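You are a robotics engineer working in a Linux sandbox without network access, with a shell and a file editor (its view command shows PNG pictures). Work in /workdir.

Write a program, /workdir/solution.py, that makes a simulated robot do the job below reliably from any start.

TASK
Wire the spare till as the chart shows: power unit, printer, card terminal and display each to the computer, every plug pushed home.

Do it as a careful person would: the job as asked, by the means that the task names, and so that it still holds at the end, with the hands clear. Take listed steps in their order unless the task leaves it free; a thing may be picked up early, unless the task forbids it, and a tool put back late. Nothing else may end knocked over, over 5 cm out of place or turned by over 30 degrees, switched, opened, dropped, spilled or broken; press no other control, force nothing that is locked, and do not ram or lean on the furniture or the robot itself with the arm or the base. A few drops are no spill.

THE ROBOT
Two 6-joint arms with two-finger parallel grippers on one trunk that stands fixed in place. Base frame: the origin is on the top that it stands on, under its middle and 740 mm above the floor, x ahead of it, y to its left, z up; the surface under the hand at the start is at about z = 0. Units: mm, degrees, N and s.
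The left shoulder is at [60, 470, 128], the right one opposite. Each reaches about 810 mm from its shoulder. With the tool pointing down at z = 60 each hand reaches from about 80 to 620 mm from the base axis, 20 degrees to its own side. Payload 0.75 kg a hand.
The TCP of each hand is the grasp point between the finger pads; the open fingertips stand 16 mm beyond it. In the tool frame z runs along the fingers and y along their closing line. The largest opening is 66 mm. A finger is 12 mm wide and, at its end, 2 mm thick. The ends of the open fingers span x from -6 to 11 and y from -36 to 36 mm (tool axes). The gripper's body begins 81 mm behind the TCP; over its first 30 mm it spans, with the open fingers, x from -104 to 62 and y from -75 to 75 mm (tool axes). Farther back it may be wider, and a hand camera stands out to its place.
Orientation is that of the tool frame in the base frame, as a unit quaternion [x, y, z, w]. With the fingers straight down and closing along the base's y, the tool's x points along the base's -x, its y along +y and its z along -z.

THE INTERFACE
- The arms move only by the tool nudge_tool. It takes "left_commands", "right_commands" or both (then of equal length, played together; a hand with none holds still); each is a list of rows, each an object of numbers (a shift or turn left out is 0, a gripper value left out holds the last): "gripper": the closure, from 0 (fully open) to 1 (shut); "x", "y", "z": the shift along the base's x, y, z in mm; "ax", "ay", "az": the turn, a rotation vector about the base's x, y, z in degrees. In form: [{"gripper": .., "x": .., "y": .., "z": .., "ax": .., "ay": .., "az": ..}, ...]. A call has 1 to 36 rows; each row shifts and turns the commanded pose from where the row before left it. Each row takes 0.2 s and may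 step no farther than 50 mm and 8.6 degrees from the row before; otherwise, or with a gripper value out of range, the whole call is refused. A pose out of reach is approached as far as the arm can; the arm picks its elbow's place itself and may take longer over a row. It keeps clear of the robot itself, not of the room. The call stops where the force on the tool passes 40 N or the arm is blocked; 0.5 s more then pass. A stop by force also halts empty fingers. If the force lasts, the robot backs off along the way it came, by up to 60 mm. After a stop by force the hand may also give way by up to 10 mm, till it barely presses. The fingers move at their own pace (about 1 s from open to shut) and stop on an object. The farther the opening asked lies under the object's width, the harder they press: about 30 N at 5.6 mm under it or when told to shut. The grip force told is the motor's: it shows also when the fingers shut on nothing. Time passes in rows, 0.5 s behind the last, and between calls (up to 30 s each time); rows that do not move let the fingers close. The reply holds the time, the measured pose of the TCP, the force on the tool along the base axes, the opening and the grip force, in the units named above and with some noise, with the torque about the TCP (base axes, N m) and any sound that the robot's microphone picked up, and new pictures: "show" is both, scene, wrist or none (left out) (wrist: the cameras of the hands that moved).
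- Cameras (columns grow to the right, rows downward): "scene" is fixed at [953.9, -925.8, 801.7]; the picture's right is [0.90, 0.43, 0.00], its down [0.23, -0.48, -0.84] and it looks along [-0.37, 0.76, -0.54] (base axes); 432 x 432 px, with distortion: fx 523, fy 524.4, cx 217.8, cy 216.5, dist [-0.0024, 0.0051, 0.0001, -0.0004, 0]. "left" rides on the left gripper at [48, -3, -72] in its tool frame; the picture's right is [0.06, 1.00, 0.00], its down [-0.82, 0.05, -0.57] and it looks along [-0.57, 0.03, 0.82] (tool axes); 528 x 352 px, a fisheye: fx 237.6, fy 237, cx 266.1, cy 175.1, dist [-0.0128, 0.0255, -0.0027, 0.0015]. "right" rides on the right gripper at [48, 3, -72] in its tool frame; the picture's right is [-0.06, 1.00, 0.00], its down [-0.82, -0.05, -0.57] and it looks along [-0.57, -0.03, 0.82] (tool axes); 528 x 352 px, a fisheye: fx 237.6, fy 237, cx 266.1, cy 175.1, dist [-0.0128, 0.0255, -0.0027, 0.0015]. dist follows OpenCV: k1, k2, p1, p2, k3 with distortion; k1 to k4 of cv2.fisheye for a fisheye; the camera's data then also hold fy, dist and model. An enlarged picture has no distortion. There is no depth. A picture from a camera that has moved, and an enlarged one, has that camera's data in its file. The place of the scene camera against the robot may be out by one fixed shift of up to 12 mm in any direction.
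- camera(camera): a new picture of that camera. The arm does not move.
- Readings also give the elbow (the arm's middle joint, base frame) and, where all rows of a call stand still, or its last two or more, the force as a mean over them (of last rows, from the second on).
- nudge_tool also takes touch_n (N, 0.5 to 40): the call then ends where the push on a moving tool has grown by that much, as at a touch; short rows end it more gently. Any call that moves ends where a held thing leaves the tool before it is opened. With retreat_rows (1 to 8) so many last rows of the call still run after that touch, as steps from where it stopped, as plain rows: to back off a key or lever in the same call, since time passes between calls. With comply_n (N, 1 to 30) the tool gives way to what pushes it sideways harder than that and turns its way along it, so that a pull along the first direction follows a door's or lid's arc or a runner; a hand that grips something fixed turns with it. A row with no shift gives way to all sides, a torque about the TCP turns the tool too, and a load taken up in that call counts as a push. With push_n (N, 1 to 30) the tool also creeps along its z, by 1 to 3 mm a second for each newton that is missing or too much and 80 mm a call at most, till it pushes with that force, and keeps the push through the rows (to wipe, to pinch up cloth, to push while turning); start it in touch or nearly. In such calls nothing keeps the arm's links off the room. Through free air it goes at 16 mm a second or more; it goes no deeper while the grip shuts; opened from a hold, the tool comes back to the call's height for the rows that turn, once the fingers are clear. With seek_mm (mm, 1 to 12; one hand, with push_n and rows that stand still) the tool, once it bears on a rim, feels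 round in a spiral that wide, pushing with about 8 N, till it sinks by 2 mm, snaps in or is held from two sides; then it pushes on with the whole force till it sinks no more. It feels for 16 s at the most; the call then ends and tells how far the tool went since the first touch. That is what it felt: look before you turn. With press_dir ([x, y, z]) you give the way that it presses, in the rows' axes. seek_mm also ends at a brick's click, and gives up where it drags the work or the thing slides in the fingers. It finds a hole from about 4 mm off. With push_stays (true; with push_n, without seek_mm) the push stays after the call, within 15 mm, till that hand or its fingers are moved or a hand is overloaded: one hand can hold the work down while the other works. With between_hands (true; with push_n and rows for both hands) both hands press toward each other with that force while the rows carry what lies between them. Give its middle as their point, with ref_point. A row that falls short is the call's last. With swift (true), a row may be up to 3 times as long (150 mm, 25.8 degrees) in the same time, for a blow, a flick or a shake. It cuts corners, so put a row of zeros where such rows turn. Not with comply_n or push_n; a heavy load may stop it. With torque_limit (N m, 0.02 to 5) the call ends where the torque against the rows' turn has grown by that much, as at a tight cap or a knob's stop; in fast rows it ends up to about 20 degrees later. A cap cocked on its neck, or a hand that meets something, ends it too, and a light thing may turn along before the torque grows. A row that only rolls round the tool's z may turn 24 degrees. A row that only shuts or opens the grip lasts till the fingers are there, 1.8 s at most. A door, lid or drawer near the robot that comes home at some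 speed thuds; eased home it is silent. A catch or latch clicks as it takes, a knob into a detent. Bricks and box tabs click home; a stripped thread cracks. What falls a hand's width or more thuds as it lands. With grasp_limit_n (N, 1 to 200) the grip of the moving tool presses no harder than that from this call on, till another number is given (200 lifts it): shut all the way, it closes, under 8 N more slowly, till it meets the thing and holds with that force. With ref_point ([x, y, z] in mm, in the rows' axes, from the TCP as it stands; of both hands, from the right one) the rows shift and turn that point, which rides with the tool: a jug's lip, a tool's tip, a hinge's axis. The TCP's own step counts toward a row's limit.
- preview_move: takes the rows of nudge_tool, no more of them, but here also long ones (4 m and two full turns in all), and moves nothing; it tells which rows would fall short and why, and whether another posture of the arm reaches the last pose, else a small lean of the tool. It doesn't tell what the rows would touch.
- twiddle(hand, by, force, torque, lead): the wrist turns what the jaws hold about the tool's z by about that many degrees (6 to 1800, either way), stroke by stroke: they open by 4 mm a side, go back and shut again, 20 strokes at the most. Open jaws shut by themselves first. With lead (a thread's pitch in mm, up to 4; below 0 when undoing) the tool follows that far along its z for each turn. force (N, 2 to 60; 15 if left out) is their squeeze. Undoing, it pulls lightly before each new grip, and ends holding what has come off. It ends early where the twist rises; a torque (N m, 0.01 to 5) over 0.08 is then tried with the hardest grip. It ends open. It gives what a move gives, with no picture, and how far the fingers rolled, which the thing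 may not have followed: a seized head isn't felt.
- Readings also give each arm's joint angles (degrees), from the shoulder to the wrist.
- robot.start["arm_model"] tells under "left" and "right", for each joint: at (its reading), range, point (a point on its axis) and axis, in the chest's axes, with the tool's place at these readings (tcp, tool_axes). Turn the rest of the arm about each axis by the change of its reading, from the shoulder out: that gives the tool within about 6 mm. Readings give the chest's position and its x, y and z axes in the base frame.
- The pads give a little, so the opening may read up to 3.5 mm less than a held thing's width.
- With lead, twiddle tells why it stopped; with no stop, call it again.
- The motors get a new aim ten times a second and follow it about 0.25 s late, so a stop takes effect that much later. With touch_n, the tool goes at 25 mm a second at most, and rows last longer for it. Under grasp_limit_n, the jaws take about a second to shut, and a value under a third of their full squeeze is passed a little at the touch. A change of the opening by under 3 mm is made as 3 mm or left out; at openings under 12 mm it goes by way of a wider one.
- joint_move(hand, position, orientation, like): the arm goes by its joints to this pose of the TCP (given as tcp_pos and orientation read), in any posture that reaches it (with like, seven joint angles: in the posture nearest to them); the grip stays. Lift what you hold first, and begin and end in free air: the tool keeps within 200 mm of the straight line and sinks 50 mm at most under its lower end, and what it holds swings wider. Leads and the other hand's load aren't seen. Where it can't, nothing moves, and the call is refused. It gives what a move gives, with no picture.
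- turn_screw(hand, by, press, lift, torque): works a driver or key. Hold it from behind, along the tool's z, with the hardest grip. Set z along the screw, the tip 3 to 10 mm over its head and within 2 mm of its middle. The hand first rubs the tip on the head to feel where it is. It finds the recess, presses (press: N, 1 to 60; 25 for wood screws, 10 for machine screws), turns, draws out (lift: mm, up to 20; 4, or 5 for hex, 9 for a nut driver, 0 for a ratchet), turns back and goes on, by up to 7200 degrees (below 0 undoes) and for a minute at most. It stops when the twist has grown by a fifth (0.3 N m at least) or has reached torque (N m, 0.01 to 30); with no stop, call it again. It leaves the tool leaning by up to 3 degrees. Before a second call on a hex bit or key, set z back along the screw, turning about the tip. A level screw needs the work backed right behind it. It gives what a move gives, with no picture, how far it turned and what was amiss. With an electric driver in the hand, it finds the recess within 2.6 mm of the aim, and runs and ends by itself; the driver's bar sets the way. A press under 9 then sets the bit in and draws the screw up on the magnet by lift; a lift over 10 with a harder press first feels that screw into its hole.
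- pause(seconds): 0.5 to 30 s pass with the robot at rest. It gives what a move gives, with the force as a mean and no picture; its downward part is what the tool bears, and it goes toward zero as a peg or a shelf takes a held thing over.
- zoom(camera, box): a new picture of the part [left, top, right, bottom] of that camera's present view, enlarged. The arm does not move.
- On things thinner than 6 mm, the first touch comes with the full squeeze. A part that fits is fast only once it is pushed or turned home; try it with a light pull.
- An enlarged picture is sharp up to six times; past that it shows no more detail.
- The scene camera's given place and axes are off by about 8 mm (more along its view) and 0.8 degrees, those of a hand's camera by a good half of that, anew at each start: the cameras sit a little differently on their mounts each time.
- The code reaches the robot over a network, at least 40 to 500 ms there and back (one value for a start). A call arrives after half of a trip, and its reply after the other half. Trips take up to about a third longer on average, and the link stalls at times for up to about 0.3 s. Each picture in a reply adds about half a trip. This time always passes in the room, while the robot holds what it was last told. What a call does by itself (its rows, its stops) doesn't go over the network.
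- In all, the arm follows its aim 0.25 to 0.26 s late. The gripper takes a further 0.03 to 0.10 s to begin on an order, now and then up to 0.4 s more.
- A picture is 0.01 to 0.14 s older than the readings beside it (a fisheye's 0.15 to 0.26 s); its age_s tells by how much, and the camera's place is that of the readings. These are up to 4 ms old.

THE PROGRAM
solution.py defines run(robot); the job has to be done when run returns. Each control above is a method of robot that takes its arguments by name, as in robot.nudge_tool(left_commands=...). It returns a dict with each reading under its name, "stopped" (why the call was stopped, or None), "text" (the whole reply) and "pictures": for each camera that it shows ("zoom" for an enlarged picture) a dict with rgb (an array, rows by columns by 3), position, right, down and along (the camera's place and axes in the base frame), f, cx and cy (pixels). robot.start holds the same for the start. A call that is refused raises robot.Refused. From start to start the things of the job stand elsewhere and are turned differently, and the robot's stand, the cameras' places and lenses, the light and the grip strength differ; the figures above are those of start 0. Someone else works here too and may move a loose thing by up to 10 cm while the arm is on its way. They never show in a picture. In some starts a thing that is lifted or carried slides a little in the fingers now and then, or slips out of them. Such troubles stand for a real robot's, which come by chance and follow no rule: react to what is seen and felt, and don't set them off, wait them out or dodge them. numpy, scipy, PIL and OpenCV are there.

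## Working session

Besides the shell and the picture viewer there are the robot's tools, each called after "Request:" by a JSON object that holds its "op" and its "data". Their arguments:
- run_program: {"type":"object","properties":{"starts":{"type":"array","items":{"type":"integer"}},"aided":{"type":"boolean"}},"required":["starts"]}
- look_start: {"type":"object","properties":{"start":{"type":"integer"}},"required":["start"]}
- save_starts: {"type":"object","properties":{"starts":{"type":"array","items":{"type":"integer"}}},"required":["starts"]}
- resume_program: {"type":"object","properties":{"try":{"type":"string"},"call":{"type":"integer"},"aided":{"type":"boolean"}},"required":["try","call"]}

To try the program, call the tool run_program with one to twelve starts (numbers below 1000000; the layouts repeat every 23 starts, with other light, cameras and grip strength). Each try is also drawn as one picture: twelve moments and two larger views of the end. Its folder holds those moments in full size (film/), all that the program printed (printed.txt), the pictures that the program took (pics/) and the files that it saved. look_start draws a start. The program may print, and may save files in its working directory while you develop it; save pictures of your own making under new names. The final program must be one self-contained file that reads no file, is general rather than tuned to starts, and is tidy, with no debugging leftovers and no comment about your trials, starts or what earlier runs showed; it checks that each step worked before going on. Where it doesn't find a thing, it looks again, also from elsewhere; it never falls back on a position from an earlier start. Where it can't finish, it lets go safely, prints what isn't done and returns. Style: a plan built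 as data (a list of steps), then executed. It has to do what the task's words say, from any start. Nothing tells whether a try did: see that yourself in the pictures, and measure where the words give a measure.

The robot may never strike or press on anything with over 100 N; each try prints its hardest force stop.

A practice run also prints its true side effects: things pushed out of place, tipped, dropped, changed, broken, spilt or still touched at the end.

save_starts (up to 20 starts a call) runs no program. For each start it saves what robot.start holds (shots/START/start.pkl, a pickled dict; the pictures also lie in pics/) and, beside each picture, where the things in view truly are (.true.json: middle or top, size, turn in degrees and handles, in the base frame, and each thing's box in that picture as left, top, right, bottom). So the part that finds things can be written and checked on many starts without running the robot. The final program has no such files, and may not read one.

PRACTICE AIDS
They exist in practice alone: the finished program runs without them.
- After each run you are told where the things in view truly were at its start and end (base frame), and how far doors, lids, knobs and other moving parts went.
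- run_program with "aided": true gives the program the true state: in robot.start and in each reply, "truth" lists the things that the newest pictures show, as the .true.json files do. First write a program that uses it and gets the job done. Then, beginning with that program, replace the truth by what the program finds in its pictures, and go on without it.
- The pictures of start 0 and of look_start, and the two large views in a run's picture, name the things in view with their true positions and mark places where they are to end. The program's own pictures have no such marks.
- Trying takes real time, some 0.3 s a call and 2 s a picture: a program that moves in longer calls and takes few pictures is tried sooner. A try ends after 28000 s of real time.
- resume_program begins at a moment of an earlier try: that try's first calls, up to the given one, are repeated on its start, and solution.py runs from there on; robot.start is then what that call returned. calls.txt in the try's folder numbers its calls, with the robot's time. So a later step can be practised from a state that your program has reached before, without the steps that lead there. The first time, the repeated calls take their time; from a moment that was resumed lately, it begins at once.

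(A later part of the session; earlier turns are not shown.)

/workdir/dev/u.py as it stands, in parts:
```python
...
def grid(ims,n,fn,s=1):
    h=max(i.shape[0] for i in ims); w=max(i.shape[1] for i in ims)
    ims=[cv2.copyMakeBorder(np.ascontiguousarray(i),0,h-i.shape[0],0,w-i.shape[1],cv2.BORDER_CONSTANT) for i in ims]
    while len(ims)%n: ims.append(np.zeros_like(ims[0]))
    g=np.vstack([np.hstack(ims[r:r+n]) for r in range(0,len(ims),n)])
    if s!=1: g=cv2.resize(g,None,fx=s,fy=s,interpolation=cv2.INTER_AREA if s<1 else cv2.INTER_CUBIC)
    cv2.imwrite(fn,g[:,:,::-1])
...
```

Request:
{"op": "run_program", "data": {"starts": [1012,1013,1014,1015,1016,1017,1018,1019,1020,1021,1022,1023]}}

```text
start 1012: the program ran to its end; ended at 1446 s after 935 calls; force stops 1, the hardest at 40 N; side effects: none; picture: runs/074_start1012/film.png
truly, at the start (base frame, mm): red lead middle [473.0, 280.0, 3.0]; red plug middle [504.0, 152.0, 6.0], turned -177.0 degrees; red plug middle [456.0, 149.0, 6.0], turned -177.0 degrees; blue lead middle [555.0, 243.0, 3.0]; blue plug middle [614.0, 124.0, 6.0], turned -164.0 degrees; blue plug middle [567.0, 111.0, 6.0], turned -164.0 degrees; yellow lead middle [526.0, -241.0, 3.0]; yellow plug middle [531.0, -108.0, 6.0], turned 8.0 degrees; yellow plug middle [484.0, -114.0, 6.0], turned 8.0 degrees; green lead middle [575.0, -120.0, 3.0]; green plug middle [563.0, 11.0, 6.0], turned 13.0 degrees; green plug middle [517.0, 0.0, 6.0], turned 13.0 degrees; wiring chart middle [169.0, -50.0, 210.0], turned 86.0 degrees
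truly, at the end (base frame, mm): red lead middle [557.0, -194.0, 16.0]; red plug middle [440.0, -310.0, 36.0], turned 90.0 degrees; red plug middle [440.0, -78.0, 35.0], turned 90.0 degrees; blue lead middle [564.0, -110.0, 18.0]; blue plug middle [441.0, -195.0, 37.0], turned 90.0 degrees; blue plug middle [441.0, -26.0, 36.0], turned 90.0 degrees; yellow lead middle [565.0, 105.0, 16.0]; yellow plug middle [439.0, 180.0, 36.0], turned 90.0 degrees; yellow plug middle [439.0, 26.0, 36.0], turned 90.0 degrees; green lead middle [560.0, 190.0, 17.0]; green plug middle [442.0, 299.0, 36.0], turned 87.0 degrees; green plug middle [441.0, 78.0, 36.0], turned 90.0 degrees

start 1013: the program ran to its end; ended at 1837 s after 962 calls; force stops 0; side effects: none; picture: runs/074_start1013/film.png
truly, at the start (base frame, mm): red lead middle [459.0, 217.0, 3.0]; red plug middle [515.0, 109.0, 6.0], turned -147.0 degrees; red plug middle [475.0, 82.0, 6.0], turned -147.0 degrees; blue lead middle [642.0, 111.0, 3.0]; blue plug middle [617.0, -18.0, 6.0], turned 158.0 degrees; blue plug middle [572.0, -1.0, 6.0], turned 158.0 degrees; yellow lead middle [554.0, -330.0, 4.0]; yellow plug middle [526.0, -197.0, 6.0], turned 20.0 degrees; yellow plug middle [483.0, -219.0, 6.0], turned 20.0 degrees; green lead middle [586.0, -346.0, 3.0]; green plug middle [626.0, -220.0, 6.0], turned -7.0 degrees; green plug middle [579.0, -215.0, 6.0], turned -5.0 degrees; wiring chart middle [150.0, 80.0, 210.0], turned 92.0 degrees
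truly, at the end (base frame, mm): red lead middle [555.0, -254.0, 17.0]; red plug middle [440.0, -360.0, 36.0], turned 90.0 degrees; red plug middle [440.0, -128.0, 35.0], turned 90.0 degrees; blue lead middle [563.0, -160.0, 13.0]; blue plug middle [441.0, -245.0, 36.0], turned 90.0 degrees; blue plug middle [441.0, -76.0, 36.0], turned 90.0 degrees; yellow lead middle [564.0, 58.0, 17.0]; yellow plug middle [439.0, 130.0, 36.0], turned 90.0 degrees; yellow plug middle [439.0, -24.0, 36.0], turned 89.0 degrees; green lead middle [559.0, 138.0, 17.0]; green plug middle [441.0, 250.0, 35.0], turned 90.0 degrees; green plug middle [441.0, 28.0, 36.0], turned 91.0 degrees
Setback in trying to lay the red lead before its sockets: the cord is not where it was seen

start 1014: the program ran to its end; ended at 1501 s after 1005 calls; force stops 1, the hardest at 40 N; side effects: none; picture: runs/074_start1014/film.png
truly, at the start (base frame, mm): red lead middle [548.0, 146.0, 4.0]; red plug middle [523.0, 16.0, 6.0], turned 158.0 degrees; red plug middle [478.0, 34.0, 6.0], turned 159.0 degrees; blue lead middle [562.0, 225.0, 3.0]; blue plug middle [639.0, 128.0, 6.0], turned -163.0 degrees; blue plug middle [584.0, 84.0, 6.0], turned -160.0 degrees; yellow lead middle [461.0, -224.0, 3.0]; yellow plug middle [515.0, -111.0, 6.0], turned -30.0 degrees; yellow plug middle [474.0, -88.0, 6.0], turned -30.0 degrees; green lead middle [571.0, -316.0, 3.0]; green plug middle [610.0, -189.0, 6.0], turned -6.0 degrees; green plug middle [562.0, -184.0, 6.0], turned -6.0 degrees; wiring chart middle [142.0, -141.0, 210.0], turned 89.0 degrees
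truly, at the end (base frame, mm): red lead middle [557.0, -243.0, 15.0]; red plug middle [441.0, -360.0, 35.0], turned 91.0 degrees; red plug middle [441.0, -128.0, 35.0], turned 90.0 degrees; blue lead middle [564.0, -159.0, 17.0]; blue plug middle [441.0, -245.0, 36.0], turned 90.0 degrees; blue plug middle [441.0, -76.0, 36.0], turned 90.0 degrees; yellow lead middle [563.0, 69.0, 16.0]; yellow plug middle [439.0, 130.0, 36.0], turned 89.0 degrees; yellow plug middle [439.0, -24.0, 36.0], turned 90.0 degrees; green lead middle [559.0, 140.0, 18.0]; green plug middle [441.0, 250.0, 36.0], turned 90.0 degrees; green plug middle [441.0, 28.0, 36.0], turned 90.0 degrees
Setback in trying to stand the chart clear of the arms: stopped in row 5 (right hand): the held thing left the tool; the commanded pose is now the measured one

start 1015: the program ran to its end; ended at 1875 s after 1309 calls; force stops 0; side effects: none; picture: runs/074_start1015/film.png
truly, at the start (base frame, mm): red lead middle [459.0, 30.0, 3.0]; red plug middle [511.0, -83.0, 6.0], turned -153.0 degrees; red plug middle [468.0, -105.0, 6.0], turned -153.0 degrees; blue lead middle [600.0, 164.0, 3.0]; blue plug middle [626.0, 34.0, 6.0], turned -179.0 degrees; blue plug middle [578.0, 33.0, 6.0], turned -179.0 degrees; yellow lead middle [475.0, -337.0, 4.0]; yellow plug middle [498.0, -207.0, 6.0], turned -5.0 degrees; yellow plug middle [452.0, -205.0, 6.0], turned 0.0 degrees; green lead middle [545.0, -327.0, 4.0]; green plug middle [619.0, -219.0, 6.0], turned -26.0 degrees; green plug middle [578.0, -198.0, 6.0], turned -19.0 degrees; wiring chart middle [173.0, -184.0, 210.0], turned 77.0 degrees
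truly, at the end (base frame, mm): red lead middle [556.0, -302.0, 17.0]; red plug middle [440.0, -410.0, 35.0], turned 90.0 degrees; red plug middle [440.0, -178.0, 36.0], turned 90.0 degrees; blue lead middle [564.0, -209.0, 16.0]; blue plug middle [441.0, -295.0, 36.0], turned 90.0 degrees; blue plug middle [440.0, -126.0, 36.0], turned 90.0 degrees; yellow lead middle [565.0, 3.0, 16.0]; yellow plug middle [439.0, 80.0, 36.0], turned 90.0 degrees; yellow plug middle [439.0, -74.0, 36.0], turned 89.0 degrees; green lead middle [559.0, 88.0, 18.0]; green plug middle [441.0, 200.0, 36.0], turned 89.0 degrees; green plug middle [441.0, -23.0, 36.0], turned 88.0 degrees
Setback in trying to connect the display: a plug does not come to lie so that it can be plugged in

start 1016: the program ran to its end; ended at 1304 s after 939 calls; force stops 0; side effects: none; picture: runs/074_start1016/film.png
truly, at the start (base frame, mm): red lead middle [465.0, 234.0, 3.0]; red plug middle [519.0, 116.0, 6.0], turned -160.0 degrees; red plug middle [474.0, 100.0, 6.0], turned -160.0 degrees; blue lead middle [564.0, 105.0, 3.0]; blue plug middle [623.0, -11.0, 6.0], turned -159.0 degrees; blue plug middle [578.0, -28.0, 6.0], turned -159.0 degrees; yellow lead middle [470.0, -319.0, 3.0]; yellow plug middle [535.0, -208.0, 6.0], turned -29.0 degrees; yellow plug middle [494.0, -184.0, 6.0], turned -29.0 degrees; green lead middle [616.0, -306.0, 3.0]; green plug middle [636.0, -176.0, 6.0], turned 2.0 degrees; green plug middle [588.0, -177.0, 6.0], turned 2.0 degrees; wiring chart middle [127.0, -69.0, 210.0], turned 92.0 degrees
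truly, at the end (base frame, mm): red lead middle [556.0, -247.0, 18.0]; red plug middle [440.0, -360.0, 36.0], turned 90.0 degrees; red plug middle [440.0, -128.0, 36.0], turned 91.0 degrees; blue lead middle [563.0, -165.0, 13.0]; blue plug middle [441.0, -245.0, 36.0], turned 90.0 degrees; blue plug middle [441.0, -76.0, 35.0], turned 90.0 degrees; yellow lead middle [563.0, 67.0, 16.0]; yellow plug middle [439.0, 130.0, 36.0], turned 89.0 degrees; yellow plug middle [439.0, -24.0, 36.0], turned 90.0 degrees; green lead middle [559.0, 139.0, 18.0]; green plug middle [441.0, 250.0, 36.0], turned 90.0 degrees; green plug middle [441.0, 28.0, 36.0], turned 90.0 degrees

start 1017: the program ran to its end; ended at 1606 s after 966 calls; force stops 0; side effects: none; picture: runs/074_start1017/film.png
truly, at the start (base frame, mm): red lead middle [483.0, 240.0, 3.0]; red plug middle [512.0, 111.0, 6.0], turned -178.0 degrees; red plug middle [464.0, 109.0, 6.0], turned -178.0 degrees; blue lead middle [596.0, 165.0, 3.0]; blue plug middle [619.0, 35.0, 6.0], turned 180.0 degrees; blue plug middle [571.0, 36.0, 6.0], turned 180.0 degrees; yellow lead middle [456.0, -311.0, 3.0]; yellow plug middle [502.0, -194.0, 6.0], turned -25.0 degrees; yellow plug middle [459.0, -174.0, 6.0], turned -25.0 degrees; green lead middle [578.0, -170.0, 3.0]; green plug middle [559.0, -39.0, 6.0], turned 19.0 degrees; green plug middle [514.0, -55.0, 6.0], turned 19.0 degrees; wiring chart middle [176.0, -150.0, 210.0], turned 84.0 degrees
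truly, at the end (base frame, mm): red lead middle [557.0, -245.0, 18.0]; red plug middle [440.0, -360.0, 36.0], turned 90.0 degrees; red plug middle [440.0, -128.0, 36.0], turned 90.0 degrees; blue lead middle [564.0, -160.0, 15.0]; blue plug middle [440.0, -245.0, 36.0], turned 90.0 degrees; blue plug middle [441.0, -76.0, 36.0], turned 90.0 degrees; yellow lead middle [563.0, 69.0, 16.0]; yellow plug middle [439.0, 130.0, 36.0], turned 90.0 degrees; yellow plug middle [439.0, -24.0, 36.0], turned 91.0 degrees; green lead middle [559.0, 140.0, 18.0]; green plug middle [441.0, 250.0, 36.0], turned 90.0 degrees; green plug middle [441.0, 28.0, 37.0], turned 90.0 degrees

start 1018: the program ran to its end; ended at 1447 s after 906 calls; force stops 0; side effects: none; picture: runs/074_start1018/film.png
truly, at the start (base frame, mm): red lead middle [465.0, 224.0, 3.0]; red plug middle [478.0, 93.0, 6.0], turned 175.0 degrees; red plug middle [430.0, 97.0, 6.0], turned 175.0 degrees; blue lead middle [497.0, 66.0, 3.0]; blue plug middle [452.0, 21.0, 6.0], turned -152.0 degrees; blue plug middle [410.0, -2.0, 6.0], turned -152.0 degrees; yellow lead middle [464.0, -264.0, 3.0]; yellow plug middle [454.0, -131.0, 6.0], turned 15.0 degrees; yellow plug middle [408.0, -142.0, 6.0], turned 14.0 degrees; green lead middle [422.0, -360.0, 4.0]; green plug middle [470.0, -242.0, 6.0], turned -1.0 degrees; green plug middle [402.0, -221.0, 6.0], turned 0.0 degrees; wiring chart middle [140.0, -137.0, 210.0], turned 96.0 degrees
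truly, at the end (base frame, mm): red lead middle [507.0, -243.0, 17.0]; red plug middle [390.0, -360.0, 36.0], turned 90.0 degrees; red plug middle [390.0, -128.0, 35.0], turned 90.0 degrees; blue lead middle [472.0, -223.0, 16.0]; blue plug middle [391.0, -245.0, 36.0], turned 91.0 degrees; blue plug middle [391.0, -76.0, 36.0], turned 90.0 degrees; yellow lead middle [515.0, 51.0, 16.0]; yellow plug middle [389.0, 130.0, 36.0], turned 90.0 degrees; yellow plug middle [389.0, -24.0, 36.0], turned 90.0 degrees; green lead middle [509.0, 139.0, 18.0]; green plug middle [391.0, 249.0, 35.0], turned 89.0 degrees; green plug middle [391.0, 28.0, 37.0], turned 90.0 degrees

start 1019: the program ran to its end; ended at 1678 s after 1034 calls; force stops 0; side effects: none; picture: runs/074_start1019/film.png
truly, at the start (base frame, mm): red lead middle [518.0, 170.0, 3.0]; red plug middle [517.0, 38.0, 6.0], turned 169.0 degrees; red plug middle [470.0, 47.0, 6.0], turned 169.0 degrees; blue lead middle [641.0, 242.0, 3.0]; blue plug middle [625.0, 111.0, 6.0], turned 163.0 degrees; blue plug middle [579.0, 125.0, 6.0], turned 163.0 degrees; yellow lead middle [488.0, -302.0, 3.0]; yellow plug middle [531.0, -175.0, 6.0], turned -8.0 degrees; yellow plug middle [483.0, -168.0, 6.0], turned -8.0 degrees; green lead middle [572.0, -192.0, 3.0]; green plug middle [620.0, -71.0, 6.0], turned -16.0 degrees; green plug middle [573.0, -58.0, 6.0], turned -16.0 degrees; wiring chart middle [174.0, -137.0, 210.0], turned 97.0 degrees
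truly, at the end (base frame, mm): red lead middle [557.0, -244.0, 16.0]; red plug middle [440.0, -360.0, 36.0], turned 90.0 degrees; red plug middle [440.0, -128.0, 35.0], turned 90.0 degrees; blue lead middle [563.0, -161.0, 12.0]; blue plug middle [441.0, -245.0, 36.0], turned 90.0 degrees; blue plug middle [441.0, -76.0, 35.0], turned 90.0 degrees; yellow lead middle [565.0, 59.0, 16.0]; yellow plug middle [439.0, 130.0, 36.0], turned 90.0 degrees; yellow plug middle [439.0, -24.0, 36.0], turned 90.0 degrees; green lead middle [559.0, 143.0, 18.0]; green plug middle [441.0, 250.0, 36.0], turned 90.0 degrees; green plug middle [441.0, 28.0, 36.0], turned 90.0 degrees
Setback in trying to connect the power unit: the jaws shut to 10.6 mm, which is not the plug's width
Setback in trying to connect the power unit: the jaws shut to 0.0 mm, which is not the plug's width

start 1020: the program ran to its end; ended at 1677 s after 1001 calls; force stops 2, the hardest at 40 N; side effects: none; picture: runs/074_start1020/film.png
truly, at the start (base frame, mm): red lead middle [572.0, 209.0, 3.0]; red plug middle [518.0, 92.0, 6.0], turned 151.0 degrees; red plug middle [479.0, 113.0, 6.0], turned 144.0 degrees; blue lead middle [639.0, 193.0, 4.0]; blue plug middle [629.0, 61.0, 6.0], turned 167.0 degrees; blue plug middle [582.0, 74.0, 6.0], turned 164.0 degrees; yellow lead middle [553.0, -314.0, 3.0]; yellow plug middle [541.0, -181.0, 6.0], turned 16.0 degrees; yellow plug middle [495.0, -194.0, 6.0], turned 16.0 degrees; green lead middle [519.0, -186.0, 4.0]; green plug middle [583.0, -71.0, 6.0], turned -16.0 degrees; green plug middle [537.0, -58.0, 6.0], turned -16.0 degrees; wiring chart middle [135.0, -19.0, 210.0], turned 88.0 degrees
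truly, at the end (base frame, mm): red lead middle [557.0, -245.0, 16.0]; red plug middle [440.0, -360.0, 36.0], turned 90.0 degrees; red plug middle [441.0, -128.0, 35.0], turned 90.0 degrees; blue lead middle [564.0, -159.0, 16.0]; blue plug middle [441.0, -245.0, 36.0], turned 90.0 degrees; blue plug middle [441.0, -76.0, 36.0], turned 90.0 degrees; yellow lead middle [565.0, 55.0, 16.0]; yellow plug middle [439.0, 130.0, 36.0], turned 90.0 degrees; yellow plug middle [439.0, -24.0, 36.0], turned 91.0 degrees; green lead middle [560.0, 138.0, 18.0]; green plug middle [441.0, 250.0, 36.0], turned 90.0 degrees; green plug middle [441.0, 28.0, 36.0], turned 90.0 degrees

start 1021: the program ran to its end; ended at 1891 s after 1378 calls; force stops 1, the hardest at 50 N; side effects: spare blue lead is still touched; picture: runs/074_start1021/film.png
truly, at the start (base frame, mm): red lead middle [115.0, -237.0, 3.0]; red plug middle [91.0, -107.0, 6.0], turned 0.0 degrees; red plug middle [139.0, -107.0, 6.0], turned 0.0 degrees; blue lead middle [29.0, -233.0, 3.0]; blue plug middle [5.0, -104.0, 6.0], turned 0.0 degrees; blue plug middle [53.0, -104.0, 6.0], turned 0.0 degrees; yellow lead middle [146.0, 227.0, 3.0]; yellow plug middle [105.0, 108.0, 6.0], turned 157.0 degrees; yellow plug middle [150.0, 89.0, 6.0], turned 157.0 degrees; green lead middle [-17.0, 244.0, 3.0]; green plug middle [-31.0, 113.0, 6.0], turned -175.0 degrees; green plug middle [17.0, 117.0, 6.0], turned -175.0 degrees; wiring chart middle [472.0, 43.0, 210.0], turned -88.0 degrees
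truly, at the end (base frame, mm): red lead middle [43.0, 141.0, 15.0]; red plug middle [159.0, 260.0, 35.0], turned -90.0 degrees; red plug middle [159.0, 28.0, 35.0], turned -90.0 degrees; blue lead middle [35.0, 70.0, 36.0]; blue plug middle [159.0, 144.0, 36.0], turned -87.0 degrees; blue plug middle [159.0, -23.0, 36.0], turned -94.0 degrees; yellow lead middle [36.0, -166.0, 17.0]; yellow plug middle [161.0, -230.0, 35.0], turned -90.0 degrees; yellow plug middle [161.0, -76.0, 36.0], turned -90.0 degrees; green lead middle [178.0, -606.0, 3.0]; green plug middle [310.0, -548.0, 6.0], turned -55.0 degrees; green plug middle [238.0, -491.0, 6.0], turned -47.0 degrees
Setback in trying to clear the green lead away: the fingers did not get the cord alone
Setback in trying to clear the yellow lead away: the fingers did not get the cord alone
Setback in trying to lay the red lead before its sockets: the fingers did not get the cord alone
Setback in trying to lay the red lead before its sockets: the fingers did not get the cord alone
Setback in trying to lay the red lead before its sockets: the arm is kept off its course
Setback in trying to lay the red lead before its sockets: the arm is kept off its course
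Setback in trying to lay the red lead before its sockets: the arm is kept off its course
Not done: lay the red lead before its sockets
Setback in trying to lay the green lead before its sockets: neither hand reaches the socket
Setback in trying to lay the green lead before its sockets: neither hand reaches the socket
Setback in trying to lay the green lead before its sockets: the lead is out of sight or out of reach
Setback in trying to lay the green lead before its sockets: neither hand reaches the socket
Setback in trying to lay the green lead before its sockets: neither hand reaches the socket
Not done: lay the green lead before its sockets
Setback in trying to connect the display: neither hand reaches the socket
Setback in trying to connect the display: neither hand reaches the socket
Setback in trying to connect the display: neither hand reaches the socket
Setback in trying to connect the display: neither hand reaches the socket
Setback in trying to connect the display: neither hand reaches the socket
Not done: connect the display
Setback in trying to finish connecting the display: neither hand reaches the socket
Setback in trying to finish connecting the display: neither hand reaches the socket
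Setback in trying to finish connecting the display: neither hand reaches the socket
Not done: finish connecting the display
Setback in trying to finish connecting the display: neither hand reaches the socket
Setback in trying to finish connecting the display: neither hand reaches the socket
Setback in trying to finish connecting the display: neither hand reaches the socket
Not done: finish connecting the display
Not done: the display is not connected

start 1022: the program ran to its end; ended at 1640 s after 886 calls; force stops 0; side effects: none; picture: runs/074_start1022/film.png
truly, at the start (base frame, mm): red lead middle [509.0, 74.0, 3.0]; red plug middle [547.0, -52.0, 6.0], turned -174.0 degrees; red plug middle [499.0, -58.0, 6.0], turned -174.0 degrees; blue lead middle [589.0, 242.0, 3.0]; blue plug middle [630.0, 116.0, 6.0], turned -172.0 degrees; blue plug middle [582.0, 110.0, 6.0], turned -172.0 degrees; yellow lead middle [497.0, -326.0, 3.0]; yellow plug middle [487.0, -193.0, 6.0], turned 15.0 degrees; yellow plug middle [440.0, -205.0, 6.0], turned 15.0 degrees; green lead middle [651.0, -328.0, 2.0]; green plug middle [623.0, -199.0, 6.0], turned 23.0 degrees; green plug middle [579.0, -218.0, 6.0], turned 23.0 degrees; wiring chart middle [168.0, -125.0, 210.0], turned 88.0 degrees
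truly, at the end (base frame, mm): red lead middle [557.0, -246.0, 17.0]; red plug middle [440.0, -360.0, 36.0], turned 90.0 degrees; red plug middle [440.0, -128.0, 36.0], turned 90.0 degrees; blue lead middle [563.0, -162.0, 12.0]; blue plug middle [441.0, -245.0, 36.0], turned 90.0 degrees; blue plug middle [441.0, -76.0, 35.0], turned 89.0 degrees; yellow lead middle [565.0, 59.0, 16.0]; yellow plug middle [439.0, 130.0, 36.0], turned 90.0 degrees; yellow plug middle [439.0, -24.0, 36.0], turned 90.0 degrees; green lead middle [559.0, 141.0, 18.0]; green plug middle [441.0, 250.0, 36.0], turned 90.0 degrees; green plug middle [441.0, 28.0, 36.0], turned 90.0 degrees

start 1023: the program ran to its end; ended at 1387 s after 1004 calls; force stops 3, the hardest at 46 N; side effects: none; picture: runs/074_start1023/film.png
truly, at the start (base frame, mm): red lead middle [522.0, 113.0, 3.0]; red plug middle [536.0, -18.0, 6.0], turned 176.0 degrees; red plug middle [488.0, -14.0, 6.0], turned 176.0 degrees; blue lead middle [638.0, 184.0, 3.0]; blue plug middle [634.0, 52.0, 6.0], turned 168.0 degrees; blue plug middle [587.0, 62.0, 6.0], turned 168.0 degrees; yellow lead middle [477.0, -321.0, 3.0]; yellow plug middle [535.0, -201.0, 6.0], turned -16.0 degrees; yellow plug middle [489.0, -188.0, 6.0], turned -16.0 degrees; green lead middle [620.0, -283.0, 3.0]; green plug middle [641.0, -152.0, 6.0], turned 2.0 degrees; green plug middle [593.0, -154.0, 6.0], turned 2.0 degrees; wiring chart middle [149.0, 76.0, 210.0], turned 95.0 degrees
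truly, at the end (base frame, mm): red lead middle [557.0, -245.0, 17.0]; red plug middle [440.0, -360.0, 36.0], turned 90.0 degrees; red plug middle [440.0, -128.0, 35.0], turned 90.0 degrees; blue lead middle [564.0, -158.0, 15.0]; blue plug middle [441.0, -245.0, 35.0], turned 92.0 degrees; blue plug middle [441.0, -76.0, 36.0], turned 90.0 degrees; yellow lead middle [565.0, 59.0, 16.0]; yellow plug middle [439.0, 130.0, 36.0], turned 89.0 degrees; yellow plug middle [439.0, -24.0, 36.0], turned 90.0 degrees; green lead middle [559.0, 139.0, 18.0]; green plug middle [441.0, 250.0, 36.0], turned 90.0 degrees; green plug middle [441.0, 28.0, 36.0], turned 91.0 degrees
```

```bash
cd /workdir/dev; ls /workdir/runs/074_start1012/ /workdir/runs/074_start1012/film | head -40; python - <<'E'
import cv2,glob
for f in sorted(glob.glob('/workdir/runs/074_start1012/film/*')): 
    im=cv2.imread(f); print(f, None if im is None else im.shape)
E
```

```text
/workdir/runs/074_start1012/:
calls.txt
film
film.png
pics
printed.txt
solution.py

/workdir/runs/074_start1012/film:
00_0s.png
01_45s.png
02_101s.png
03_148s.png
04_219s.png
05_321s.png
06_510s.png
07_715s.png
08_885s.png
09_1036s.png
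10_1276s.png
11_1446s.png
/workdir/runs/074_start1012/film/00_0s.png (400, 640, 3)
/workdir/runs/074_start1012/film/01_45s.png (400, 640, 3)
/workdir/runs/074_start1012/film/02_101s.png (400, 640, 3)
/workdir/runs/074_start1012/film/03_148s.png (400, 640, 3)
/workdir/runs/074_start1012/film/04_219s.png (400, 640, 3)
/workdir/runs/074_start1012/film/05_321s.png (400, 640, 3)
/workdir/runs/074_start1012/film/06_510s.png (400, 640, 3)
/workdir/runs/074_start1012/film/07_715s.png (400, 640, 3)
/workdir/runs/074_start1012/film/08_885s.png (400, 640, 3)
/workdir/runs/074_start1012/film/09_1036s.png (400, 640, 3)
/workdir/runs/074_start1012/film/10_1276s.png (400, 640, 3)
/workdir/runs/074_start1012/film/11_1446s.png (400, 640, 3)
```

```bash
cd /workdir/dev && cat > ends.py <<'E'
import cv2,glob,sys,numpy as np
from u import grid
ims=[]
for d in sorted(glob.glob('/workdir/runs/'+sys.argv[1])):
    F=sorted(glob.glob(d+'/film/*'))
    for f in (F[0],F[-1]):
        im=np.ascontiguousarray(cv2.imread(f)[...,::-1]); cv2.putText(im,d.split('start')[1],(5,60),0,1,(255,0,255),2); ims.append(im)
grid(ims,4,'/workdir/v/a.png',float(sys.argv[2]))
E
python ends.py '074*' 0.7
```

```text
(no output)
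```

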